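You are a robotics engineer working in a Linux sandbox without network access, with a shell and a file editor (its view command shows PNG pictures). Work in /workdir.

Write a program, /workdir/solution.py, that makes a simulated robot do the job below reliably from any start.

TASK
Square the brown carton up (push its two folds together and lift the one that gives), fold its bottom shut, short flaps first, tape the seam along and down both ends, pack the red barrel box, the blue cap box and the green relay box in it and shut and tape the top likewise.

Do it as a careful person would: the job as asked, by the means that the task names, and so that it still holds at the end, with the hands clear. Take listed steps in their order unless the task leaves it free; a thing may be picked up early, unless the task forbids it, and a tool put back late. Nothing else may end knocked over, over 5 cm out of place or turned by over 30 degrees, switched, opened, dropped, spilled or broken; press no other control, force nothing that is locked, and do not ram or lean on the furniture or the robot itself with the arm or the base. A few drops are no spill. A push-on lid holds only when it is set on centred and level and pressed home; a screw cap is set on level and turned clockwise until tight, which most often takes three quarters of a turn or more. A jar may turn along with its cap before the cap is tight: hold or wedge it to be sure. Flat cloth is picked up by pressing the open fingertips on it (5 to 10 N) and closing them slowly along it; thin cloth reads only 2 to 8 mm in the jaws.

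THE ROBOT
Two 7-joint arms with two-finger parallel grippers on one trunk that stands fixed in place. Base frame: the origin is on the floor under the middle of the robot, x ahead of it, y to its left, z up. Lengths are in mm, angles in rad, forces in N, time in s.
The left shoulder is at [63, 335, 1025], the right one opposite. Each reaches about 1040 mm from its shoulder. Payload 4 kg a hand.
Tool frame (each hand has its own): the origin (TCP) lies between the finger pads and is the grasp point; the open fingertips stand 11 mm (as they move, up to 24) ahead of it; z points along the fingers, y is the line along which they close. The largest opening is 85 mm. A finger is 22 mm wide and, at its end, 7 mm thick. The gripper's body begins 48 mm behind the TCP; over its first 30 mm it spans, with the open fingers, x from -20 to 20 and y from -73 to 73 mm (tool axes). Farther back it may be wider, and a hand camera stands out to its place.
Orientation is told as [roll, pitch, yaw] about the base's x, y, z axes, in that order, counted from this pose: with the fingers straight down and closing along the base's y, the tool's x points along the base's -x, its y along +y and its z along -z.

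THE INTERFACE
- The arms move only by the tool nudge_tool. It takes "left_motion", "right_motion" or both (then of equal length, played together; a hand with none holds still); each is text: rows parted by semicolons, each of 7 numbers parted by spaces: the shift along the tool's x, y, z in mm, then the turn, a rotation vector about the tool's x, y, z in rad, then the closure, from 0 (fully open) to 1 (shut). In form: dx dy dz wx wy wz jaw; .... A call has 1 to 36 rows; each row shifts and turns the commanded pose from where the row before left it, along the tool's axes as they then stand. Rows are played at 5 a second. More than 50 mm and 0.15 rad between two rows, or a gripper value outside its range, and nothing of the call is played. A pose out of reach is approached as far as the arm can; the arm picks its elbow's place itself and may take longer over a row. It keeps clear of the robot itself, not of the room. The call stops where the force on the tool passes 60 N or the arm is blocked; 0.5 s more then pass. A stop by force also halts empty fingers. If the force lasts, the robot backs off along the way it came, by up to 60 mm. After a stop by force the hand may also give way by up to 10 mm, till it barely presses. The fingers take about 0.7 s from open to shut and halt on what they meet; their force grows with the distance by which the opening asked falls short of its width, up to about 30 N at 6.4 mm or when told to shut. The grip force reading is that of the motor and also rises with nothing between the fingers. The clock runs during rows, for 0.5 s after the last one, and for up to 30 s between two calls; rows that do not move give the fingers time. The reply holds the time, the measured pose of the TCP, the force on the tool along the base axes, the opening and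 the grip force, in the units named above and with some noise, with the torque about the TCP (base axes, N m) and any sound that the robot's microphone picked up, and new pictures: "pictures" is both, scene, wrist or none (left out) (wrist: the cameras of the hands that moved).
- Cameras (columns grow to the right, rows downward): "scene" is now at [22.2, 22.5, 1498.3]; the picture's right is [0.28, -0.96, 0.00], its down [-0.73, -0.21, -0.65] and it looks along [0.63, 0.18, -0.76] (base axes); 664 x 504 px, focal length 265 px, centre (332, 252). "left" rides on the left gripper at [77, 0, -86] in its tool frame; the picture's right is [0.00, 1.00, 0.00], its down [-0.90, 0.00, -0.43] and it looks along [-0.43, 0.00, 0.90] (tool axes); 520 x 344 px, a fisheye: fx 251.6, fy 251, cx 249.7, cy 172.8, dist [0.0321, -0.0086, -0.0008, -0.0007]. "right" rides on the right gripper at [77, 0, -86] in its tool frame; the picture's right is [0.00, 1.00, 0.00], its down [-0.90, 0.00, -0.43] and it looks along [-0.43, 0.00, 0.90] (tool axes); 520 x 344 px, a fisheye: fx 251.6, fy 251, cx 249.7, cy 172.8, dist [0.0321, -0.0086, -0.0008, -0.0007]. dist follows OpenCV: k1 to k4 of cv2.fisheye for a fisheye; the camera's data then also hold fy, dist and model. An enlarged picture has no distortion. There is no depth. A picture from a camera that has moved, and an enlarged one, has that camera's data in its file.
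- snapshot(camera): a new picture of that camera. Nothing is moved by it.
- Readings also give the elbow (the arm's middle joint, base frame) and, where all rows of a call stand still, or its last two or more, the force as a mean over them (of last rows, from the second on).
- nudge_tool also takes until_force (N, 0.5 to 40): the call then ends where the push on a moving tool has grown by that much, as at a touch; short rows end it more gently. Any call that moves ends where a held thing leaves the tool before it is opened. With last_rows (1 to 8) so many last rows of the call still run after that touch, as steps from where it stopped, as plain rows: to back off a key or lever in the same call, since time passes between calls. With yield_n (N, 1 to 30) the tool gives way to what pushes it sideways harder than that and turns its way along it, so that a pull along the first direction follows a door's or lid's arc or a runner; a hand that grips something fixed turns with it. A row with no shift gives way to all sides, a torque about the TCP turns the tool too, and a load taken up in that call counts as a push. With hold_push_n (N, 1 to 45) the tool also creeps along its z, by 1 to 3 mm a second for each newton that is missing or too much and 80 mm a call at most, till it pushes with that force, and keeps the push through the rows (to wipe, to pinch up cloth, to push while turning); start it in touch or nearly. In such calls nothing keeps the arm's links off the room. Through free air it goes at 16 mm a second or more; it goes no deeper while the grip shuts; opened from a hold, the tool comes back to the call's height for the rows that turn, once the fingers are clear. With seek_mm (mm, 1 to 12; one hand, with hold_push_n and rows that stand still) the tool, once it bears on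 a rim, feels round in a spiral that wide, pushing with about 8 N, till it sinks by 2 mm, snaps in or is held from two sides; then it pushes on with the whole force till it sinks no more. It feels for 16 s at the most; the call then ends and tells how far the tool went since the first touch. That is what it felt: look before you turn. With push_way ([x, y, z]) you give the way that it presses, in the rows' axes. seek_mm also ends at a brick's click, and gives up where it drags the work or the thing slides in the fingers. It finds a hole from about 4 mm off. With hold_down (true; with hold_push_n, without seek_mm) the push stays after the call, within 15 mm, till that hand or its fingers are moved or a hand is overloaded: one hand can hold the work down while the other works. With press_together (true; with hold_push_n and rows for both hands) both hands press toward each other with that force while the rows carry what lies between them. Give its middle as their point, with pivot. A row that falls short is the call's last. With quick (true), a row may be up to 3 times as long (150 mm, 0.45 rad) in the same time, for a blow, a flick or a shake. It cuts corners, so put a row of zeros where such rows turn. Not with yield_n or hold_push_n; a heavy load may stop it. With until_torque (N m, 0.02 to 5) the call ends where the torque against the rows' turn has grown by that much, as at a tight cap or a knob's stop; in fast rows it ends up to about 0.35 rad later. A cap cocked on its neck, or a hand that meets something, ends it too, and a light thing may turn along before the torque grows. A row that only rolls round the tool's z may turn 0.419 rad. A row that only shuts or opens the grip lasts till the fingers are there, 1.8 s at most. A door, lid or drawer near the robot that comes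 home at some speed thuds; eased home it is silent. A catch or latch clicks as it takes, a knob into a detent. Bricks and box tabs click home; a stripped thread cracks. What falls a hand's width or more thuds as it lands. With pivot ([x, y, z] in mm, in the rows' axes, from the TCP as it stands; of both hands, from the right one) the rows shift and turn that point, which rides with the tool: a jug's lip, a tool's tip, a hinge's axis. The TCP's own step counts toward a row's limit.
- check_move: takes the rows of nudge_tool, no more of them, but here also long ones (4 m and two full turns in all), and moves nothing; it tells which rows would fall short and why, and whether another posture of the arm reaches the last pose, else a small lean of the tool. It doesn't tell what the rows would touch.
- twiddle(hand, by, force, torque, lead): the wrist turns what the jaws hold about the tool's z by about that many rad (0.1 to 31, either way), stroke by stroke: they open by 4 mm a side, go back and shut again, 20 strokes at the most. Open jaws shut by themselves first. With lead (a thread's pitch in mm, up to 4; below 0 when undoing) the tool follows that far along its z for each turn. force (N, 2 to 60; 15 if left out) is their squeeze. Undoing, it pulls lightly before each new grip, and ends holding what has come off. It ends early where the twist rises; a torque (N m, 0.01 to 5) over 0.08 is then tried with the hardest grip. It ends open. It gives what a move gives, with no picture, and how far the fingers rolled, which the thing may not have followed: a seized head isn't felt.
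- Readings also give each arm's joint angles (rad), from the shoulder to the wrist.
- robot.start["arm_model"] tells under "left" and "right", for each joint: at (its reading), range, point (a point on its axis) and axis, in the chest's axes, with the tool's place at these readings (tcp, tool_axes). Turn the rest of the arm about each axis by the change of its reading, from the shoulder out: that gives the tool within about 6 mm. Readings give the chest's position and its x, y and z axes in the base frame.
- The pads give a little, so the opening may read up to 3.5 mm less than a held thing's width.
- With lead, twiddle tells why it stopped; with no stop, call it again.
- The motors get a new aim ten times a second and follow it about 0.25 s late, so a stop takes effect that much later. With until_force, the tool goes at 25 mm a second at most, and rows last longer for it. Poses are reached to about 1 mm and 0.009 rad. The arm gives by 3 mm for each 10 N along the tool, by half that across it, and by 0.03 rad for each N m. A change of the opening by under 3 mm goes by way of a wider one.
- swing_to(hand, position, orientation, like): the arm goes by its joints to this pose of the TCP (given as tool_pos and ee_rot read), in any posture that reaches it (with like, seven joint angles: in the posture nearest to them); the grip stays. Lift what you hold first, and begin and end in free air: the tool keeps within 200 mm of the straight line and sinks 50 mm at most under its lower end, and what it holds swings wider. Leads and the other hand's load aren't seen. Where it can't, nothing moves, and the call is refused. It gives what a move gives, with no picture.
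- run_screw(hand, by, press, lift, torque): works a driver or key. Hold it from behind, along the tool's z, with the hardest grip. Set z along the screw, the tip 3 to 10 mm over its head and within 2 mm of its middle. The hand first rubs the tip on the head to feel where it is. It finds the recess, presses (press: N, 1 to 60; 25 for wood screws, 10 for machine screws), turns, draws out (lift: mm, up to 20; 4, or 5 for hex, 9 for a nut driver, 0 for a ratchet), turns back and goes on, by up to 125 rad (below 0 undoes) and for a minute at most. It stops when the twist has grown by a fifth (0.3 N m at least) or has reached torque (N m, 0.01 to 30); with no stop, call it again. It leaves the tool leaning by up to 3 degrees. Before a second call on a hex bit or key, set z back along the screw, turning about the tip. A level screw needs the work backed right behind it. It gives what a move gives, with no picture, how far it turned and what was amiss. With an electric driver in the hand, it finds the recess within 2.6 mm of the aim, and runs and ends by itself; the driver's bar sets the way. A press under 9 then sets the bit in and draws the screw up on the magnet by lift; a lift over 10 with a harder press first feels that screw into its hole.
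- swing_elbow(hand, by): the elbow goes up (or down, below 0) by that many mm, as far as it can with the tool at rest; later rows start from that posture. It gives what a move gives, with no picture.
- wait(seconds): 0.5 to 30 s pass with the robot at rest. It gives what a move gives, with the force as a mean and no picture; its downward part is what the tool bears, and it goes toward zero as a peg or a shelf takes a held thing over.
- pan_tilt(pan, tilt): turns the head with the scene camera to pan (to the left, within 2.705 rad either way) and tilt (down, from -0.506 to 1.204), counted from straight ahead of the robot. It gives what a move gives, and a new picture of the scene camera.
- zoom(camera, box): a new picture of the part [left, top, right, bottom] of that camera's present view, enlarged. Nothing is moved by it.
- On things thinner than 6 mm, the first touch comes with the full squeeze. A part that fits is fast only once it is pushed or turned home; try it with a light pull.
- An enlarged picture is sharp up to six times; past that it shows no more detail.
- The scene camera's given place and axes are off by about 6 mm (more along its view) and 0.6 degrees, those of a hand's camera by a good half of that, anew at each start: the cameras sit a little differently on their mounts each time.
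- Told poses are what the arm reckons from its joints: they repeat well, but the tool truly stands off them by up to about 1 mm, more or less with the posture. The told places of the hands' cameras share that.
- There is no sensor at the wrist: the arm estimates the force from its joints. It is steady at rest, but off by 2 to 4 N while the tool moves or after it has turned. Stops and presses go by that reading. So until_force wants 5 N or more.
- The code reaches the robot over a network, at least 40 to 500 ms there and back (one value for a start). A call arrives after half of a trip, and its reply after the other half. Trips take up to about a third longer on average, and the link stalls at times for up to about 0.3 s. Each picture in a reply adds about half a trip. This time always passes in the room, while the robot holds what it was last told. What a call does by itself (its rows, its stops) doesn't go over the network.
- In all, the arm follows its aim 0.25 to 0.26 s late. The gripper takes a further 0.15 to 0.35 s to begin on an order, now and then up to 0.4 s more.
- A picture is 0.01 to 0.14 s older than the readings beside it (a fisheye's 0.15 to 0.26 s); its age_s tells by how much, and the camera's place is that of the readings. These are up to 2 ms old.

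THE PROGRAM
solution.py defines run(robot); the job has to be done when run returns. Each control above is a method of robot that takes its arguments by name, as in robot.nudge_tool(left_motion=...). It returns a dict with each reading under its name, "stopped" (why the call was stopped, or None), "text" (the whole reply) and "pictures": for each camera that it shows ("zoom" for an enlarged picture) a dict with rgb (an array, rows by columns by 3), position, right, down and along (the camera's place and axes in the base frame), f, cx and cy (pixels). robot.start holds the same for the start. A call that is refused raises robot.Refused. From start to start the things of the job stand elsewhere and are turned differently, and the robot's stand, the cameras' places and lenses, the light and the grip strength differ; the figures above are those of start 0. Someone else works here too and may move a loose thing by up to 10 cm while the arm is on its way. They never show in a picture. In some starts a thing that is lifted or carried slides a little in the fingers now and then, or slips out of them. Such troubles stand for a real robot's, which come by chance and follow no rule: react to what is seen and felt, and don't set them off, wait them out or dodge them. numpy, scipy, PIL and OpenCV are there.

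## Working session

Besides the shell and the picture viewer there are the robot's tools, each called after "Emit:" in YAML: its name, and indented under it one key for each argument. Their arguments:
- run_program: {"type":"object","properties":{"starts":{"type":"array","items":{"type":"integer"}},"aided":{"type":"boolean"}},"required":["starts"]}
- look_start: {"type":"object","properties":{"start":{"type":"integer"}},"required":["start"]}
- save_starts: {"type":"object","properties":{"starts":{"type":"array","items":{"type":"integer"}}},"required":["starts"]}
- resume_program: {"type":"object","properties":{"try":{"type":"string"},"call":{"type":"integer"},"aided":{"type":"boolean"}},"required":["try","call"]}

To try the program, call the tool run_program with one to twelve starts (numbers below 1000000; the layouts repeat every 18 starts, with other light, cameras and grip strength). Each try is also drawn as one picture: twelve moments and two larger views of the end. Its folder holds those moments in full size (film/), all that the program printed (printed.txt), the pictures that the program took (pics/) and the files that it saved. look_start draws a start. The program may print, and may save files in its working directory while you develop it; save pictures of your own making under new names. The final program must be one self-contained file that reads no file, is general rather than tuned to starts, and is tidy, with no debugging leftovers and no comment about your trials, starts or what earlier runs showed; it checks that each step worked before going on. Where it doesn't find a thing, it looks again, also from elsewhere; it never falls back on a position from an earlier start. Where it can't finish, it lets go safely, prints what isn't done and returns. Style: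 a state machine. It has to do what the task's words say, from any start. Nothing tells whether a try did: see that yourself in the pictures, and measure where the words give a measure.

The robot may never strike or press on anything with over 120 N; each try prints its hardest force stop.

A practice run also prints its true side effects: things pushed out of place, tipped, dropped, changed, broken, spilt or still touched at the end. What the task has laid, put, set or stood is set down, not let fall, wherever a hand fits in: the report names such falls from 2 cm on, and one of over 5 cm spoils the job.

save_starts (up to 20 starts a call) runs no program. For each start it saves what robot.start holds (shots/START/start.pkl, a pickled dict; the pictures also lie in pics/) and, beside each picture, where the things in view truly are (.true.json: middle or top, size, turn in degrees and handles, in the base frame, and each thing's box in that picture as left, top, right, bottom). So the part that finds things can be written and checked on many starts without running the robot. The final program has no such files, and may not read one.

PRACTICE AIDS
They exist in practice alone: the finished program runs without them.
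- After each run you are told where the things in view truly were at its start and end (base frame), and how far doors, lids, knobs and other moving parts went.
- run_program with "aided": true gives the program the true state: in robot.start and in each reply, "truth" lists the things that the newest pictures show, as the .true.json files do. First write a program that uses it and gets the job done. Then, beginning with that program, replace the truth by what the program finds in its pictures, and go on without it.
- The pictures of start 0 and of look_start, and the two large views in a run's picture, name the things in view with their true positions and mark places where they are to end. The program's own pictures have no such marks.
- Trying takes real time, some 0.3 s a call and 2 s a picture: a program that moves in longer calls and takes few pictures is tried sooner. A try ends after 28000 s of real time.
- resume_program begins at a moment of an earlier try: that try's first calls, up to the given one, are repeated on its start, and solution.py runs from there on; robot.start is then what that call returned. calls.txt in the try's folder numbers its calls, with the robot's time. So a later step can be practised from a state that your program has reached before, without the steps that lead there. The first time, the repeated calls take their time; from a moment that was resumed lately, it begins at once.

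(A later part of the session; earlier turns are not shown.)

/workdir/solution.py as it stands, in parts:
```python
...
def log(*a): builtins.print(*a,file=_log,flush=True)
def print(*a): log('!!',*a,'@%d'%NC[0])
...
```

Emit:
run_program:
  starts: [7214,7207,7201,7210,7211,7215,7204,7218,2016]
  aided: true

```text
start 7214: the program ran to its end; ended at 2852 s after 1420 calls; force stops 0; side effects: w gun was dropped, not set down; picture: runs/102_start7214/film.png
truly, at the start (base frame, mm): brown carton middle [458.0, -50.0, 742.0], turned -99.0 degrees; red barrel box middle [501.0, 179.0, 755.0], turned 8.0 degrees; brown carton inside top [417.0, -44.0, 818.0], turned -99.0 degrees; blue cap box middle [470.0, 330.0, 758.0], turned 57.0 degrees; green relay box middle [652.0, 195.0, 756.0], turned 164.0 degrees; brown carton back top flap middle [520.0, -212.0, 751.0], turned to 0.0 degrees (shut 90.0, open 0.0); brown carton back wall middle [435.0, -198.0, 751.0], turned to 178.0 degrees (shut 90.0, open 0.0); brown carton front top flap middle [544.0, -64.0, 742.0], turned to 0.0 degrees (shut 90.0, open 0.0); brown carton left top flap middle [545.0, -29.0, 748.0], turned to 0.0 degrees (shut 90.0, open 0.0); brown carton left wall middle [464.0, -16.0, 748.0], turned to 2.0 degrees (shut 90.0, open 0.0); brown carton back bottom flap middle [349.0, -185.0, 751.0], turned to 0.0 degrees (shut 90.0, open 0.0); leaflet middle [772.0, -105.0, 873.0], turned -86.0 degrees; brown carton front bottom flap middle [373.0, -37.0, 742.0], turned to 0.0 degrees (shut 90.0, open 0.0); brown carton left bottom flap middle [383.0, -3.0, 748.0], turned to 0.0 degrees (shut 90.0, open 0.0); red tape gun middle [459.0, -431.0, 769.0], turned 10.0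 degrees
truly, at the end (base frame, mm): brown carton middle [331.0, 33.0, 864.0], turned -162.0 degrees; red barrel box middle [501.0, 180.0, 755.0], turned 9.0 degrees; brown carton inside top [354.0, -40.0, 906.0], turned -162.0 degrees; blue cap box middle [470.0, 330.0, 758.0], turned 57.0 degrees; green relay box middle [654.0, 217.0, 756.0], turned 174.0 degrees; brown carton back wall middle [384.0, -111.0, 864.0], turned to 87.8 degrees (shut 90.0, open 0.0); brown carton back bottom flap middle [372.0, -75.0, 912.0], turned to 90.2 degrees (shut 90.0, open 0.0); red tape gun middle [459.0, -431.0, 769.0], turned 10.0 degrees; brown carton right bottom flap middle [287.0, -60.0, 908.0], turned to 90.5 degrees (shut 90.0, open 0.0); brown carton left bottom flap middle [428.0, -18.0, 908.0], turned to 90.2 degrees (shut 90.0, open 0.0); brown carton back top flap middle [384.0, -112.0, 778.0], turned to -1.4 degrees (shut 90.0, open 0.0); brown carton right wall middle [251.0, -73.0, 864.0], turned to 92.2 degrees (shut 90.0, open 0.0); brown carton front bottom flap middle [342.0, -3.0, 912.0], turned to 90.3 degrees (shut 90.0, open 0.0); brown carton left wall middle [464.0, -4.0, 864.0], turned to 92.2 degrees (shut 90.0, open 0.0)
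truly, parts that move: brown carton back top flap turns from 90 (shut) to 0 (open) degrees: 0 at the start, -1.5 to 3.8 on the way, -1.4 at the end; brown carton back wall turns from 90 (shut) to 0 (open) degrees: 178 at the start, 45 to 178 on the way, 87.8 at the end; brown carton front top flap turns from 90 (shut) to 0 (open) degrees: 0 at the start, -3 to 1.9 on the way, 0.3 at the end; brown carton left top flap turns from 90 (shut) to 0 (open) degrees: 0 at the start, 0 to 0.5 on the way, 0.4 at the end; brown carton left wall turns from 90 (shut) to 0 (open) degrees: 2 at the start, 2 to 135 on the way, 92.2 at the end; brown carton back bottom flap turns from 90 (shut) to 0 (open) degrees: 0 at the start, 0 to 90.4 on the way, 90.2 at the end; brown carton front bottom flap turns from 90 (shut) to 0 (open) degrees: 0 at the start, -0.3 to 90.4 on the way, 90.3 at the end; brown carton left bottom flap turns from 90 (shut) to 0 (open) degrees: 0 at the start, 0 to 147 on the way, 90.2 at the end

start 7207: the program ran to its end; ended at 1727 s after 688 calls; force stops 0; side effects: none; picture: runs/102_start7207/film.png
truly, at the start (base frame, mm): brown carton middle [490.0, -67.0, 742.0], turned -98.0 degrees; red barrel box middle [333.0, 208.0, 755.0], turned 59.0 degrees; brown carton inside top [448.0, -62.0, 818.0], turned -98.0 degrees; blue cap box middle [597.0, 112.0, 758.0], turned -18.0 degrees; green relay box middle [452.0, 252.0, 756.0], turned -124.0 degrees; brown carton back wall middle [469.0, -216.0, 751.0], turned to 178.0 degrees (shut 90.0, open 0.0); brown carton back top flap middle [555.0, -228.0, 751.0], turned to 0.0 degrees (shut 90.0, open 0.0); brown carton back bottom flap middle [384.0, -204.0, 751.0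], turned to 0.0 degrees (shut 90.0, open 0.0); brown carton front top flap middle [575.0, -79.0, 742.0], turned to 0.0 degrees (shut 90.0, open 0.0); brown carton left wall middle [494.0, -33.0, 748.0], turned to 2.0 degrees (shut 90.0, open 0.0); brown carton left top flap middle [576.0, -44.0, 748.0], turned to 0.0 degrees (shut 90.0, open 0.0); brown carton front bottom flap middle [404.0, -56.0, 742.0], turned to 0.0 degrees (shut 90.0, open 0.0); brown carton left bottom flap middle [413.0, -22.0, 748.0], turned to 0.0 degrees (shut 90.0, open 0.0); red tape gun middle [459.0, -431.0, 769.0], turned 10.0 degrees; leaflet middle [791.0, -39.0, 873.0], turned -85.0 degrees
truly, at the end (base frame, mm): brown carton middle [342.0, -18.0, 864.0], turned -154.0 degrees; red barrel box middle [333.0, 208.0, 755.0], turned 59.0 degrees; brown carton inside top [376.0, -86.0, 906.0], turned -154.0 degrees; blue cap box middle [596.0, 114.0, 758.0], turned -17.0 degrees; green relay box middle [452.0, 252.0, 756.0], turned -124.0 degrees; brown carton back bottom flap middle [393.0, -121.0, 912.0], turned to 90.6 degrees (shut 90.0, open 0.0); brown carton back wall middle [410.0, -155.0, 864.0], turned to 90.1 degrees (shut 90.0, open 0.0); brown carton right bottom flap middle [310.0, -120.0, 903.0], turned to 97.7 degrees (shut 90.0, open 0.0); red tape gun middle [464.0, -429.0, 769.0], turned 10.0 degrees; brown carton right wall middle [276.0, -137.0, 864.0], turned to 89.9 degrees (shut 90.0, open 0.0); brown carton left bottom flap middle [442.0, -54.0, 903.0], turned to 98.0 degrees (shut 90.0, open 0.0); brown carton front bottom flap middle [359.0, -52.0, 912.0], turned to 90.8 degrees (shut 90.0, open 0.0); brown carton back top flap middle [410.0, -155.0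, 778.0], turned to 1.1 degrees (shut 90.0, open 0.0); brown carton left wall middle [476.0, -37.0, 864.0], turned to 89.9 degrees (shut 90.0, open 0.0); brown carton right top flap middle [276.0, -136.0, 782.0], turned to 0.0 degrees (shut 90.0, open 0.0); brown carton left top flap middle [476.0, -37.0, 782.0], turned to 0.6 degrees (shut 90.0, open 0.0)
truly, parts that move: brown carton back wall turns from 90 (shut) to 0 (open) degrees: 178 at the start, 45 to 178 on the way, 90.1 at the end; brown carton back top flap turns from 90 (shut) to 0 (open) degrees: 0 at the start, -0.9 to 4 on the way, 1.1 at the end; brown carton back bottom flap turns from 90 (shut) to 0 (open) degrees: 0 at the start, -0.3 to 90.8 on the way, 90.6 at the end; brown carton front top flap turns from 90 (shut) to 0 (open) degrees: 0 at the start, -2.6 to 3.7 on the way, -0.1 at the end; brown carton left wall turns from 90 (shut) to 0 (open) degrees: 2 at the start, 2 to 135 on the way, 89.9 at the end; brown carton left top flap turns from 90 (shut) to 0 (open) degrees: 0 at the start, 0 to 0.7 on the way, 0.6 at the end; brown carton front bottom flap turns from 90 (shut) to 0 (open) degrees: 0 at the start, 0 to 90.8 on the way, 90.8 at the end; brown carton left bottom flap turns from 90 (shut) to 0 (open) degrees: 0 at the start, 0 to 150.7 on the way, 98 at the end

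start 7201: the program ran to its end; ended at 669 s after 277 calls; force stops 0; side effects: none; picture: runs/102_start7201/film.png
truly, at the start (base frame, mm): brown carton middle [529.0, 109.0, 742.0], turned -77.0 degrees; red barrel box middle [394.0, 294.0, 755.0], turned 75.0 degrees; brown carton inside top [488.0, 100.0, 818.0], turned -77.0 degrees; blue cap box middle [565.0, 398.0, 758.0], turned -170.0 degrees; green relay box middle [695.0, 322.0, 756.0], turned 142.0 degrees; brown carton back bottom flap middle [478.0, -56.0, 751.0], turned to 0.0 degrees (shut 90.0, open 0.0); brown carton front bottom flap middle [445.0, 90.0, 742.0], turned to 0.0 degrees (shut 90.0, open 0.0); brown carton left bottom flap middle [441.0, 125.0, 748.0], turned to 0.0 degrees (shut 90.0, open 0.0); brown carton back wall middle [562.0, -37.0, 751.0], turned to 178.0 degrees (shut 90.0, open 0.0); brown carton left wall middle [521.0, 143.0, 748.0], turned to 2.0 degrees (shut 90.0, open 0.0); brown carton back top flap middle [647.0, -18.0, 751.0], turned to 0.0 degrees (shut 90.0, open 0.0); brown carton front top flap middle [613.0, 128.0, 742.0], turned to 0.0 degrees (shut 90.0, open 0.0); brown carton left top flap middle [602.0, 161.0, 748.0], turned to 0.0 degrees (shut 90.0, open 0.0); leaflet middle [787.0, 38.0, 873.0], turned -79.0 degrees
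truly, at the end (base frame, mm): brown carton middle [398.0, -6.0, 864.0], turned -159.0 degrees; red barrel box middle [394.0, 294.0, 755.0], turned 75.0 degrees; brown carton inside top [425.0, -78.0, 906.0], turned -159.0 degrees; blue cap box middle [565.0, 398.0, 758.0], turned -170.0 degrees; green relay box middle [695.0, 322.0, 756.0], turned 142.0 degrees; brown carton back bottom flap middle [441.0, -122.0, 935.0], turned to 52.8 degrees (shut 90.0, open 0.0); brown carton back wall middle [451.0, -150.0, 864.0], turned to 90.2 degrees (shut 90.0, open 0.0); brown carton right bottom flap middle [356.0, -104.0, 910.0], turned to 87.3 degrees (shut 90.0, open 0.0); brown carton right wall middle [320.0, -118.0, 864.0], turned to 89.8 degrees (shut 90.0, open 0.0); brown carton front bottom flap middle [408.0, -35.0, 935.0], turned to 53.0 degrees (shut 90.0, open 0.0); brown carton left bottom flap middle [494.0, -52.0, 905.0], turned to 95.2 degrees (shut 90.0, open 0.0); brown carton back top flap middle [451.0, -150.0, 778.0], turned to -0.0 degrees (shut 90.0, open 0.0); red tape gun middle [557.0, -170.0, 769.0], turned -144.0 degrees; brown carton left wall middle [529.0, -39.0, 864.0], turned to 89.8 degrees (shut 90.0, open 0.0); brown carton right top flap middle [320.0, -117.0, 782.0], turned to 0.0 degrees (shut 90.0, open 0.0); wide-bore barrel middle [500.0, -610.0, 752.0], turned -90.0 degrees
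truly, parts that move: brown carton back bottom flap turns from 90 (shut) to 0 (open) degrees: 0 at the start, -0.1 to 90.3 on the way, 52.8 at the end; brown carton front bottom flap turns from 90 (shut) to 0 (open) degrees: 0 at the start, 0 to 90.3 on the way, 53 at the end; brown carton left bottom flap turns from 90 (shut) to 0 (open) degrees: 0 at the start, -0.1 to 157.4 on the way, 95.2 at the end; brown carton back wall turns from 90 (shut) to 0 (open) degrees: 178 at the start, 45 to 178 on the way, 90.2 at the end; brown carton left wall turns from 90 (shut) to 0 (open) degrees: 2 at the start, 2 to 135 on the way, 89.8 at the end; brown carton back top flap turns from 90 (shut) to 0 (open) degrees: 0 at the start, -0.3 to 2.2 on the way, -0 at the end; brown carton front top flap turns from 90 (shut) to 0 (open) degrees: 0 at the start, 0 to 1.7 on the way, 1 at the end; brown carton left top flap turns from 90 (shut) to 0 (open) degrees: 0 at the start, 0 to 0.1 on the way, 0.1 at the end

start 7210: the program ran to its end; ended at 1022 s after 498 calls; force stops 0; side effects: none; picture: runs/102_start7210/film.png
truly, at the start (base frame, mm): brown carton middle [626.0, -5.0, 742.0], turned -74.0 degrees; red barrel box middle [527.0, 199.0, 755.0], turned -140.0 degrees; brown carton inside top [586.0, -16.0, 818.0], turned -74.0 degrees; blue cap box middle [683.0, 193.0, 758.0], turned 76.0 degrees; green relay box middle [681.0, 364.0, 756.0], turned 117.0 degrees; brown carton back bottom flap middle [583.0, -172.0, 751.0], turned to 0.0 degrees (shut 90.0, open 0.0); brown carton front bottom flap middle [543.0, -28.0, 742.0], turned to 0.0 degrees (shut 90.0, open 0.0); brown carton left bottom flap middle [537.0, 7.0, 748.0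], turned to 0.0 degrees (shut 90.0, open 0.0); brown carton back wall middle [666.0, -149.0, 751.0], turned to 178.0 degrees (shut 90.0, open 0.0); brown carton left wall middle [617.0, 29.0, 748.0], turned to 2.0 degrees (shut 90.0, open 0.0); brown carton left top flap middle [696.0, 51.0, 748.0], turned to 0.0 degrees (shut 90.0, open 0.0); brown carton back top flap middle [749.0, -126.0, 751.0], turned to 0.0 degrees (shut 90.0, open 0.0); brown carton front top flap middle [709.0, 19.0, 742.0], turned to 0.0 degrees (shut 90.0, open 0.0)
truly, at the end (base frame, mm): brown carton middle [605.0, 29.0, 864.0], turned 160.0 degrees; red barrel box middle [527.0, 199.0, 755.0], turned -140.0 degrees; brown carton inside top [579.0, -44.0, 906.0], turned 160.0 degrees; blue cap box middle [683.0, 193.0, 758.0], turned 76.0 degrees; green relay box middle [681.0, 364.0, 756.0], turned 117.0 degrees; brown carton back bottom flap middle [561.0, -86.0, 935.0], turned to 53.3 degrees (shut 90.0, open 0.0); brown carton back wall middle [551.0, -115.0, 864.0], turned to 90.8 degrees (shut 90.0, open 0.0); brown carton right bottom flap middle [509.0, -18.0, 909.0], turned to 88.4 degrees (shut 90.0, open 0.0); brown carton left bottom flap middle [647.0, -68.0, 908.0], turned to 90.7 degrees (shut 90.0, open 0.0); brown carton back top flap middle [551.0, -115.0, 778.0], turned to 0.6 degrees (shut 90.0, open 0.0); brown carton right wall middle [473.0, -5.0, 864.0], turned to 89.2 degrees (shut 90.0, open 0.0); brown carton front bottom flap middle [595.0, 0.0, 935.0], turned to 53.1 degrees (shut 90.0, open 0.0); brown carton left wall middle [683.0, -82.0, 864.0], turned to 89.2 degrees (shut 90.0, open 0.0)
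truly, parts that move: brown carton back bottom flap turns from 90 (shut) to 0 (open) degrees: 0 at the start, 0 to 90.3 on the way, 53.3 at the end; brown carton front bottom flap turns from 90 (shut) to 0 (open) degrees: 0 at the start, -0.2 to 90.3 on the way, 53.1 at the end; brown carton left bottom flap turns from 90 (shut) to 0 (open) degrees: 0 at the start, 0 to 150.3 on the way, 90.7 at the end; brown carton back wall turns from 90 (shut) to 0 (open) degrees: 178 at the start, 45 to 178 on the way, 90.8 at the end; brown carton left wall turns from 90 (shut) to 0 (open) degrees: 2 at the start, 2 to 135 on the way, 89.2 at the end; brown carton left top flap turns from 90 (shut) to 0 (open) degrees: 0 at the start, 0 to 0 on the way, 0 at the end; brown carton back top flap turns from 90 (shut) to 0 (open) degrees: 0 at the start, -0.1 to 1.7 on the way, 0.6 at the end; brown carton front top flap turns from 90 (shut) to 0 (open) degrees: 0 at the start, 0 to 1.4 on the way, 0.6 at the end

start 7211: the program ran to its end; ended at 2189 s after 1041 calls; force stops 0; side effects: none; picture: runs/102_start7211/film.png
truly, at the start (base frame, mm): brown carton middle [575.0, 83.0, 742.0], turned -88.0 degrees; red barrel box middle [414.0, 363.0, 755.0], turned 124.0 degrees; brown carton inside top [533.0, 82.0, 818.0], turned -88.0 degrees; blue cap box middle [538.0, 273.0, 758.0], turned -45.0 degrees; green relay box middle [631.0, 391.0, 756.0], turned 80.0 degrees; brown carton back bottom flap middle [493.0, -69.0, 751.0], turned to 0.0 degrees (shut 90.0, open 0.0); brown carton front bottom flap middle [489.0, 81.0, 742.0], turned to 0.0 degrees (shut 90.0, open 0.0); brown carton left bottom flap middle [492.0, 116.0, 748.0],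 turned to 0.0 degrees (shut 90.0, open 0.0); brown carton back wall middle [580.0, -67.0, 751.0], turned to 178.0 degrees (shut 90.0, open 0.0); brown carton left wall middle [574.0, 118.0, 748.0], turned to 2.0 degrees (shut 90.0, open 0.0); brown carton back top flap middle [666.0, -64.0, 751.0], turned to 0.0 degrees (shut 90.0, open 0.0); brown carton front top flap middle [662.0, 86.0, 742.0], turned to 0.0 degrees (shut 90.0, open 0.0); brown carton left top flap middle [657.0, 121.0, 748.0], turned to 0.0 degrees (shut 90.0, open 0.0)
truly, at the end (base frame, mm): brown carton middle [498.0, 81.0, 864.0], turned 177.0 degrees; red barrel box middle [414.0, 363.0, 755.0], turned 124.0 degrees; brown carton inside top [494.0, 4.0, 906.0], turned 177.0 degrees; blue cap box middle [538.0, 273.0, 758.0], turned -45.0 degrees; green relay box middle [631.0, 391.0, 756.0], turned 80.0 degrees; brown carton front bottom flap middle [497.0, 50.0, 935.0], turned to 53.1 degrees (shut 90.0, open 0.0); brown carton back bottom flap middle [492.0, -42.0, 935.0], turned to 53.3 degrees (shut 90.0, open 0.0); brown carton back wall middle [490.0, -73.0, 864.0], turned to 90.4 degrees (shut 90.0, open 0.0); brown carton right bottom flap middle [420.0, 7.0, 908.0], turned to 89.7 degrees (shut 90.0, open 0.0); red tape gun middle [668.0, -200.0, 767.0], turned -158.0 degrees; brown carton right wall middle [382.0, 9.0, 864.0], turned to 89.6 degrees (shut 90.0, open 0.0); brown carton left bottom flap middle [568.0, 1.0, 908.0], turned to 90.0 degrees (shut 90.0, open 0.0); wide-bore barrel middle [550.0, -560.0, 752.0], turned -90.0 degrees; brown carton front top flap middle [498.0, 80.0, 778.0], turned to 1.0 degrees (shut 90.0, open 0.0); brown carton back top flap middle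 [490.0, -73.0, 778.0], turned to 0.5 degrees (shut 90.0, open 0.0); wide-bore barrel middle [480.0, -630.0, 752.0], turned -10.0 degrees
truly, parts that move: brown carton back bottom flap turns from 90 (shut) to 0 (open) degrees: 0 at the start, -0.4 to 90.3 on the way, 53.3 at the end; brown carton front bottom flap turns from 90 (shut) to 0 (open) degrees: 0 at the start, 0 to 90.3 on the way, 53.1 at the end; brown carton left bottom flap turns from 90 (shut) to 0 (open) degrees: 0 at the start, -0.1 to 149.3 on the way, 90 at the end; brown carton back wall turns from 90 (shut) to 0 (open) degrees: 178 at the start, 45 to 178 on the way, 90.4 at the end; brown carton left wall turns from 90 (shut) to 0 (open) degrees: 2 at the start, 2 to 135 on the way, 89.6 at the end; brown carton back top flap turns from 90 (shut) to 0 (open) degrees: 0 at the start, -0.2 to 1.7 on the way, 0.5 at the end; brown carton front top flap turns from 90 (shut) to 0 (open) degrees: 0 at the start, 0 to 1.6 on the way, 1 at the end; brown carton left top flap turns from 90 (shut) to 0 (open) degrees: 0 at the start, -0.8 to 0.5 on the way, 0.5 at the end

start 7215: the program ran to its end; ended at 2076 s after 893 calls; force stops 0; side effects: none; picture: runs/102_start7215/film.png
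truly, at the start (base frame, mm): brown carton middle [580.0, 37.0, 742.0], turned -104.0 degrees; red barrel box middle [504.0, 275.0, 755.0], turned -138.0 degrees; brown carton inside top [539.0, 47.0, 818.0], turned -104.0 degrees; blue cap box middle [727.0, 192.0, 758.0], turned -81.0 degrees; green relay box middle [621.0, 336.0, 756.0], turned 100.0 degrees; brown carton back bottom flap middle [460.0, -87.0, 751.0], turned to 0.0 degrees (shut 90.0, open 0.0); brown carton back wall middle [543.0, -108.0, 751.0], turned to 178.0 degrees (shut 90.0, open 0.0); brown carton front bottom flap middle [496.0, 58.0, 742.0], turned to 0.0 degrees (shut 90.0, open 0.0); brown carton back top flap middle [627.0, -130.0, 751.0], turned to 0.0 degrees (shut 90.0, open 0.0); brown carton left bottom flap middle [509.0, 91.0, 748.0], turned to 0.0 degrees (shut 90.0, open 0.0); brown carton left wall middle [589.0, 71.0, 748.0], turned to 2.0 degrees (shut 90.0, open 0.0); brown carton front top flap middle [664.0, 16.0, 742.0], turned to 0.0 degrees (shut 90.0, open 0.0); brown carton left top flap middle [669.0, 51.0, 748.0], turned to 0.0 degrees (shut 90.0, open 0.0); red tape gun middle [559.0, -431.0, 769.0], turned 10.0 degrees
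truly, at the end (base frame, mm): brown carton middle [462.0, -8.0, 864.0], turned -170.0 degrees; red barrel box middle [504.0, 275.0, 755.0], turned -138.0 degrees; brown carton inside top [475.0, -84.0, 906.0], turned -170.0 degrees; blue cap box middle [727.0, 192.0, 758.0], turned -81.0 degrees; green relay box middle [621.0, 336.0, 756.0], turned 100.0 degrees; brown carton back bottom flap middle [482.0, -130.0, 935.0], turned to 52.7 degrees (shut 90.0, open 0.0); brown carton back wall middle [487.0, -160.0, 864.0], turned to 90.6 degrees (shut 90.0, open 0.0); brown carton right bottom flap middle [402.0, -97.0, 905.0], turned to 94.2 degrees (shut 90.0, open 0.0); red tape gun middle [498.0, -227.0, 789.0], turned -15.0 degrees; brown carton right wall middle [364.0, -103.0, 864.0], turned to 89.4 degrees (shut 90.0, open 0.0); brown carton front bottom flap middle [467.0, -38.0, 935.0], turned to 52.6 degrees (shut 90.0, open 0.0); brown carton left bottom flap middle [547.0, -71.0, 910.0], turned to 87.6 degrees (shut 90.0, open 0.0); brown carton back top flap middle [487.0, -160.0, 778.0], turned to 0.7 degrees (shut 90.0, open 0.0); brown carton left wall middle [585.0, -65.0, 864.0], turned to 89.4 degrees (shut 90.0, open 0.0); brown carton right top flap middle [364.0, -103.0, 782.0], turned to 0.0 degrees (shut 90.0, open 0.0); brown carton left top flap middle [585.0, -65.0, 782.0], turned to 0.0 degrees (shut 90.0, open 0.0)
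truly, parts that move: brown carton back bottom flap turns from 90 (shut) to 0 (open) degrees: 0 at the start, -0.2 to 90.3 on the way, 52.7 at the end; brown carton back wall turns from 90 (shut) to 0 (open) degrees: 178 at the start, 45 to 178 on the way, 90.6 at the end; brown carton front bottom flap turns from 90 (shut) to 0 (open) degrees: 0 at the start, 0 to 90.4 on the way, 52.6 at the end; brown carton back top flap turns from 90 (shut) to 0 (open) degrees: 0 at the start, -0.9 to 2.3 on the way, 0.7 at the end; brown carton left bottom flap turns from 90 (shut) to 0 (open) degrees: 0 at the start, 0 to 142.7 on the way, 87.6 at the end; brown carton left wall turns from 90 (shut) to 0 (open) degrees: 2 at the start, 2 to 135 on the way, 89.4 at the end; brown carton front top flap turns from 90 (shut) to 0 (open) degrees: 0 at the start, -0.6 to 1.7 on the way, 0.2 at the end; brown carton left top flap turns from 90 (shut) to 0 (open) degrees: 0 at the start, 0 to 0 on the way, 0 at the end

start 7204: the program ran to its end; ended at 2451 s after 976 calls; force stops 0; side effects: w gun was dropped, not set down; picture: runs/102_start7204/film.png
truly, at the start (base frame, mm): brown carton middle [535.0, 33.0, 742.0], turned -113.0 degrees; red barrel box middle [441.0, 229.0, 755.0], turned 166.0 degrees; brown carton inside top [496.0, 50.0, 818.0], turned -113.0 degrees; blue cap box middle [605.0, 215.0, 758.0], turned 99.0 degrees; green relay box middle [744.0, 297.0, 756.0], turned -71.0 degrees; brown carton back wall middle [477.0, -104.0, 751.0], turned to 178.0 degrees (shut 90.0, open 0.0); brown carton back bottom flap middle [397.0, -71.0, 751.0], turned to 0.0 degrees (shut 90.0, open 0.0); brown carton back top flap middle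 [556.0, -138.0, 751.0], turned to 0.0 degrees (shut 90.0, open 0.0); brown carton front bottom flap middle [456.0, 67.0, 742.0], turned to 0.0 degrees (shut 90.0, open 0.0); brown carton left wall middle [549.0, 66.0, 748.0], turned to 2.0 degrees (shut 90.0, open 0.0); brown carton left bottom flap middle [473.0, 98.0, 748.0], turned to 0.0 degrees (shut 90.0, open 0.0); brown carton front top flap middle [615.0, 0.0, 742.0], turned to 0.0 degrees (shut 90.0, open 0.0); brown carton left top flap middle [625.0, 34.0, 748.0], turned to 0.0 degrees (shut 90.0, open 0.0); leaflet middle [840.0, -31.0, 873.0], turned -83.0 degrees; red tape gun middle [559.0, -431.0, 769.0], turned 10.0 degrees
truly, at the end (base frame, mm): brown carton middle [462.0, -10.0, 864.0], turned -170.0 degrees; red barrel box middle [441.0, 229.0, 755.0], turned 166.0 degrees; brown carton inside top [475.0, -86.0, 906.0], turned -170.0 degrees; blue cap box middle [605.0, 215.0, 758.0], turned 99.0 degrees; green relay box middle [744.0, 297.0, 756.0], turned -71.0 degrees; brown carton back bottom flap middle [480.0, -124.0, 912.0], turned to 90.3 degrees (shut 90.0, open 0.0); brown carton back wall middle [487.0, -162.0, 864.0], turned to 90.9 degrees (shut 90.0, open 0.0); brown carton right bottom flap middle [402.0, -100.0, 907.0], turned to 91.9 degrees (shut 90.0, open 0.0); brown carton right wall middle [364.0, -106.0, 864.0], turned to 89.1 degrees (shut 90.0, open 0.0); red tape gun middle [521.0, -449.0, 769.0], turned 25.0 degrees; brown carton left bottom flap middle [547.0, -73.0, 907.0], turned to 92.2 degrees (shut 90.0, open 0.0); brown carton front bottom flap middle [469.0, -48.0, 912.0], turned to 90.5 degrees (shut 90.0, open 0.0); brown carton back top flap middle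 [487.0, -162.0, 778.0], turned to 0.6 degrees (shut 90.0, open 0.0); brown carton left wall middle [585.0, -66.0, 864.0], turned to 89.1 degrees (shut 90.0, open 0.0); brown carton right top flap middle [364.0, -106.0, 782.0], turned to 0.0 degrees (shut 90.0, open 0.0)
truly, parts that move: brown carton back wall turns from 90 (shut) to 0 (open) degrees: 178 at the start, 45 to 178 on the way, 90.9 at the end; brown carton back bottom flap turns from 90 (shut) to 0 (open) degrees: 0 at the start, -0.5 to 90.4 on the way, 90.3 at the end; brown carton back top flap turns from 90 (shut) to 0 (open) degrees: 0 at the start, -0.3 to 2.6 on the way, 0.6 at the end; brown carton front bottom flap turns from 90 (shut) to 0 (open) degrees: 0 at the start, 0 to 90.5 on the way, 90.5 at the end; brown carton left wall turns from 90 (shut) to 0 (open) degrees: 2 at the start, 2 to 135 on the way, 89.1 at the end; brown carton left bottom flap turns from 90 (shut) to 0 (open) degrees: 0 at the start, -0.3 to 145.6 on the way, 92.2 at the end; brown carton front top flap turns from 90 (shut) to 0 (open) degrees: 0 at the start, -1.1 to 1.8 on the way, 0.9 at the end; brown carton left top flap turns from 90 (shut) to 0 (open) degrees: 0 at the start, 0 to 7.1 on the way, 6.9 at the end

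start 7218: the program ran to its end; ended at 2163 s after 945 calls; force stops 0; side effects: w gun on the floor; w gun was dropped, not set down; picture: runs/102_start7218/film.png
truly, at the start (base frame, mm): brown carton middle [595.0, 85.0, 742.0], turned -90.0 degrees; red barrel box middle [557.0, 268.0, 755.0], turned 126.0 degrees; brown carton inside top [553.0, 85.0, 818.0], turned -90.0 degrees; blue cap box middle [609.0, 408.0, 758.0], turned -42.0 degrees; green relay box middle [746.0, 320.0, 756.0], turned -67.0 degrees; brown carton back bottom flap middle [509.0, -65.0, 751.0], turned to 0.0 degrees (shut 90.0, open 0.0); brown carton front bottom flap middle [509.0, 85.0, 742.0], turned to 0.0 degrees (shut 90.0, open 0.0); brown carton left bottom flap middle [513.0, 120.0, 748.0], turned to 0.0 degrees (shut 90.0, open 0.0); brown carton back wall middle [595.0, -65.0, 751.0], turned to 178.0 degrees (shut 90.0, open 0.0); brown carton left wall middle [595.0, 120.0, 748.0], turned to 2.0 degrees (shut 90.0, open 0.0); brown carton back top flap middle [681.0, -65.0, 751.0], turned to 0.0 degrees (shut 90.0, open 0.0); brown carton front top flap middle [681.0, 85.0, 742.0], turned to 0.0 degrees (shut 90.0, open 0.0); brown carton left top flap middle [677.0, 120.0, 748.0], turned to 0.0 degrees (shut 90.0, open 0.0)
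truly, at the end (base frame, mm): brown carton middle [523.0, 28.0, 864.0], turned -176.0 degrees; red barrel box middle [628.0, 255.0, 755.0], turned 123.0 degrees; brown carton inside top [528.0, -48.0, 906.0], turned -176.0 degrees; blue cap box middle [609.0, 408.0, 758.0], turned -42.0 degrees; green relay box middle [746.0, 320.0, 756.0], turned -67.0 degrees; brown carton back bottom flap middle [526.0, -87.0, 912.0], turned to 90.2 degrees (shut 90.0, open 0.0); brown carton back wall middle [528.0, -125.0, 864.0], turned to 92.1 degrees (shut 90.0, open 0.0); brown carton right bottom flap middle [452.0, -55.0, 907.0], turned to 91.9 degrees (shut 90.0, open 0.0); brown carton right wall middle [414.0, -56.0, 864.0], turned to 87.9 degrees (shut 90.0, open 0.0); brown carton left bottom flap middle [599.0, -42.0, 908.0], turned to 90.6 degrees (shut 90.0, open 0.0); brown carton front bottom flap middle [526.0, -10.0, 912.0], turned to 90.4 degrees (shut 90.0, open 0.0); brown carton back top flap middle [528.0, -125.0, 778.0], turned to 0.5 degrees (shut 90.0, open 0.0); brown carton right top flap middle [414.0, -56.0, 782.0], turned to 0.0 degrees (shut 90.0, open 0.0); wide-bore barrel middle [600.0, -560.0, 752.0], turned -90.0 degrees; brown carton left wall middle [637.0, -41.0, 864.0], turned to 87.9 degrees (shut 90.0, open 0.0)
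truly, parts that move: brown carton back bottom flap turns from 90 (shut) to 0 (open) degrees: 0 at the start, 0 to 90.4 on the way, 90.2 at the end; brown carton front bottom flap turns from 90 (shut) to 0 (open) degrees: 0 at the start, 0 to 90.4 on the way, 90.4 at the end; brown carton left bottom flap turns from 90 (shut) to 0 (open) degrees: 0 at the start, 0 to 145.8 on the way, 90.6 at the end; brown carton back wall turns from 90 (shut) to 0 (open) degrees: 178 at the start, 45 to 178 on the way, 92.1 at the end; brown carton left wall turns from 90 (shut) to 0 (open) degrees: 2 at the start, 2 to 135 on the way, 87.9 at the end; brown carton back top flap turns from 90 (shut) to 0 (open) degrees: 0 at the start, 0 to 1.7 on the way, 0.5 at the end; brown carton front top flap turns from 90 (shut) to 0 (open) degrees: 0 at the start, -1.5 to 1.2 on the way, 1.1 at the end; brown carton left top flap turns from 90 (shut) to 0 (open) degrees: 0 at the start, 0 to 0.4 on the way, 0.4 at the end

start 2016: the program ran to its end; ended at 824 s after 447 calls; force stops 0; side effects: none; picture: runs/102_start2016/film.png
truly, at the start (base frame, mm): brown carton middle [595.0, 85.0, 742.0], turned -90.0 degrees; red barrel box middle [557.0, 268.0, 755.0], turned 126.0 degrees; brown carton inside top [553.0, 85.0, 818.0], turned -90.0 degrees; blue cap box middle [609.0, 408.0, 758.0], turned -42.0 degrees; green relay box middle [746.0, 320.0, 756.0], turned -67.0 degrees; brown carton back bottom flap middle [509.0, -65.0, 751.0], turned to 0.0 degrees (shut 90.0, open 0.0); brown carton back wall middle [595.0, -65.0, 751.0], turned to 178.0 degrees (shut 90.0, open 0.0); brown carton front bottom flap middle [509.0, 85.0, 742.0], turned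 to 0.0 degrees (shut 90.0, open 0.0); brown carton left bottom flap middle [513.0, 120.0, 748.0], turned to 0.0 degrees (shut 90.0, open 0.0); brown carton back top flap middle [681.0, -65.0, 751.0], turned to 0.0 degrees (shut 90.0, open 0.0); brown carton left wall middle [595.0, 120.0, 748.0], turned to 2.0 degrees (shut 90.0, open 0.0); brown carton front top flap middle [681.0, 85.0, 742.0], turned to 0.0 degrees (shut 90.0, open 0.0); brown carton left top flap middle [677.0, 120.0, 748.0], turned to 0.0 degrees (shut 90.0, open 0.0); red tape gun middle [609.0, -331.0, 769.0], turned 10.0 degrees
truly, at the end (base frame, mm): brown carton middle [524.0, 70.0, 864.0], turned 177.0 degrees; red barrel box middle [557.0, 268.0, 755.0], turned 126.0 degrees; brown carton inside top [520.0, -6.0, 906.0], turned 177.0 degrees; blue cap box middle [609.0, 408.0, 758.0], turned -42.0 degrees; green relay box middle [746.0, 320.0, 756.0], turned -67.0 degrees; brown carton back bottom flap middle [518.0, -53.0, 935.0], turned to 53.3 degrees (shut 90.0, open 0.0); brown carton front bottom flap middle [522.0, 40.0, 935.0], turned to 53.2 degrees (shut 90.0, open 0.0); brown carton back wall middle [516.0, -83.0, 864.0], turned to 90.1 degrees (shut 90.0, open 0.0); brown carton right bottom flap middle [446.0, -3.0, 910.0], turned to 87.2 degrees (shut 90.0, open 0.0); brown carton right wall middle [408.0, -1.0, 864.0], turned to 89.9 degrees (shut 90.0, open 0.0); brown carton left bottom flap middle [594.0, -10.0, 905.0], turned to 94.7 degrees (shut 90.0, open 0.0); brown carton back top flap middle [516.0, -83.0, 778.0], turned to 0.6 degrees (shut 90.0, open 0.0); brown carton front top flap middle [524.0, 70.0, 778.0], turned to 0.9 degrees (shut 90.0, open 0.0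); wide-bore barrel middle [600.0, -560.0, 752.0], turned -90.0 degrees
truly, parts that move: brown carton back bottom flap turns from 90 (shut) to 0 (open) degrees: 0 at the start, -0.4 to 90.3 on the way, 53.3 at the end; brown carton back wall turns from 90 (shut) to 0 (open) degrees: 178 at the start, 45 to 178 on the way, 90.1 at the end; brown carton front bottom flap turns from 90 (shut) to 0 (open) degrees: 0 at the start, -0.4 to 90.3 on the way, 53.2 at the end; brown carton left bottom flap turns from 90 (shut) to 0 (open) degrees: 0 at the start, 0 to 156.4 on the way, 94.7 at the end; brown carton back top flap turns from 90 (shut) to 0 (open) degrees: 0 at the start, -0.1 to 1.8 on the way, 0.6 at the end; brown carton left wall turns from 90 (shut) to 0 (open) degrees: 2 at the start, 2 to 135 on the way, 89.9 at the end; brown carton front top flap turns from 90 (shut) to 0 (open) degrees: 0 at the start, 0 to 1.2 on the way, 0.9 at the end; brown carton left top flap turns from 90 (shut) to 0 (open) degrees: 0 at the start, 0 to 1.6 on the way, 1.6 at the end
```

```bash
cd /workdir && cp bak/solution100.py solution.py
cat > dev/drops.py <<'E'
import sys,glob
for d in sorted(glob.glob('/workdir/runs/%s*'%sys.argv[1])):
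    print(d.split('/')[-1],end=''); on=False; n=0; last=''
    for l in open(d+'/log.txt'):
        w=l.split()
        if w[0]=='DROP': on=True; n=0; print('\n ',' '.join(w[1:4]),end=': ')
        elif on and w[:2]==['==','inspect_tape']: on=False; print('OK',end='')
        elif on and n<16 and len(w)>1:
            s={'G':'G'+w[-1],'THUD':'THUD'*(n>0),'==':w[1][:4] if w[1] in('free_gun','tip_gun','flip_gun') else '','!!':'' if ('slipped' in l or 'held thin' in l) and n==0 else '['+' '.join(w[2:]).replace('the tape gun ','').replace('stopped in ','')[:16]+']'}.get(w[0],'')
            if s and s!=last: print(s,end=' '); n+=1; last=s
    print()
E
python3 dev/drops.py 102
```

```text
102_start2016
  tape 1 13/14: G921,-113,-27,168,17 [row 2 (right han] [is not to be see] G564,-199,-1,200,-8 [is not well betw] [done: tape the b] 
102_start7201
  tape 0 9/12: G561,-163,-143,0,0 free [row 6 (right han] G562,-173,-149,0,0 free [row 6 (right han] G562,-172,-149,0,0 free [row 6 (right han] G562,-172,-149,0,0 free [row 6 (right han] G562,-172,-149,0,0 free [row 6 (right han] G562,-172,-149,0,0 
102_start7204
  tape 1 1/14: G895,-149,-59,180,-3 [row 5 (right han] G621,-152,-144,0,0 free [row 6 (right han] G637,-172,-159,0,0 [row 2 (right han] G638,-170,-159,0,0 [row 2 (right han] G639,-168,-159,0,0 [row 2 (right han] G639,-167,-158,0,0 G561,-431,-58,0,0 OK
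  tape 2 2/5: G710,22,128,207,-36 [is not well betw] G800,-2,252,180,-3 G641,-448,542,0,0 G557,-429,443,0,0 OK
  tape 1 4/14: G761,-157,261,180,-3 G559,-429,360,180,-3 flip G540,-441,386,0,0 OK
  tape 3 7/7: [has slid in the ] 
  lay_gun_down 1 5/14: G709,-79,225,0,0 G556,-426,327,0,0 OK
102_start7207
  tape 2 3/5: G652,48,-134,267,37 G457,-431,-35,270,-21 G457,-432,11,270,-21 tip_ G472,-533,-33,0,0 OK
  tape 0 7/13: G562,-132,-148,0,0 G458,-432,-48,0,0 OK
  tape 1 6/14: 
  tape 0 5/9: [has slid in the ] 
  lay_gun_down 1 15/16: G628,-171,-125,270,-21 G459,-428,-24,270,-21 G456,-431,10,270,-21 tip_ G468,-529,-12,0,0 OK
102_start7210
  tape 0 12/12: G732,-356,-142,180,-3 G654,-376,-42,180,-3 G657,-378,9,180,-3 flip G522,-396,26,0,0 OK
  tape 1 12/14: G861,-124,185,270,-21 [is not well betw] G878,-91,178,0,0 [is not well betw] G867,-133,112,0,0 [is not well betw] G868,-133,113,0,0 [is not well betw] [done: tape the b] 
102_start7211
  tape 2 1/5: [swing_to was ref] G772,131,-132,0,0 G685,-68,-132,0,0 G562,-331,-31,0,0 OK
  tape 3 4/7: G772,-2,179,265,32 G560,-339,81,270,-21 G563,-330,10,270,-21 tip_ G571,-431,-36,0,0 OK
  tape 2 4/5: G785,-18,199,257,25 G556,-319,299,270,-21 G561,-331,371,270,-21 tip_ G571,-446,346,0,0 OK
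  tape 2 5/5: [is not to be see] G678,6,238,180,-3 G559,-330,338,180,-3 G561,-330,370,180,-3 flip [the load slipped] G741,-408,441,0,0 OK
102_start7214
  tape 1 13/14: G591,148,5,180,-3 [row 2 (left hand] G665,147,-157,-10,11 G598,-57,-155,0,0 G461,-431,-55,0,0 OK
  tape 1 3/14: G616,-192,-126,180,-3 G454,-429,-26,180,-3 G459,-430,10,180,-3 flip G948,49,52,291,41 [row 6 (right han] G973,36,160,270,-21 [row 1 (right han] G935,56,7,4,27 [row 6 (right han] G525,-450,25,0,0 OK
  tape 0 5/13: G481,-311,164,180,-3 G457,-434,64,180,-3 G457,-431,10,180,-3 flip G524,-452,25,0,0 OK
  tape 0 11/13: G635,-127,-138,270,-21 G462,-432,-36,270,-21 G458,-431,10,270,-21 tip_ G884,95,55,247,47 [row 2 (right han] G469,-531,-36,0,0 OK
  lay_gun_down 1 3/14: G319,-209,-155,0,0 free [row 6 (right han] G324,-210,-154,0,0 free G334,-253,-187,0,0 G456,-435,-287,0,0 OK
102_start7215
  tape 1 6/14: G647,-189,-97,270,-21 free [row 6 (right han] G652,-211,-95,270,-21 free G678,-225,-121,270,-21 G560,-432,-20,270,-21 G558,-433,10,270,-21 tip_ G569,-548,-15,0,0 OK
  tape 1 6/14: 
  tape 1 9/9: G676,-69,43,270,50 free G684,-82,72,270,50 G544,-433,12,270,-21 tip_ G895,-228,-117,270,50 [is not well betw] G553,-535,-40,0,0 OK
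  tape 1 12/14: G801,-131,167,267,66 [is not well betw] G815,-136,169,270,50 G553,-449,72,270,-21 G559,-431,11,270,-21 tip_ G571,-546,-14,0,0 OK
102_start7218
  tape 0 4/13: G539,-272,167,270,-21 G608,-329,67,270,-21 G610,-330,11,270,-21 tip_ G622,-433,-13,0,0 OK
  tape 1 3/14: G733,-153,199,270,-21 G610,-333,299,270,-21 G612,-329,370,270,-21 tip_ G964,-107,545,299,31 [a pose is out of] G868,-46,674,332,47 [is not well betw] G620,-429,685,0,0 OK
  tape 3 3/7: G776,86,599,0,0 G965,-85,580,87,58 [a pose is out of] G711,-86,601,0,0 G609,-330,702,0,0 OK
  tape 0 11/13: G902,-9,638,131,18 [is not well betw] G763,-276,516,270,-21 G612,-324,416,270,-21 G609,-330,371,270,-21 tip_ G613,-436,324,0,0 OK
  lay_gun_down 1 1/15: G911,-16,281,140,17 [a pose is out of] G283,-204,160,90,-7 THUD [the load slipped] G896,-6,271,69,19 [is not well betw] G850,-10,439,-71,-59 [is not well betw] [done: tape the b] 
```

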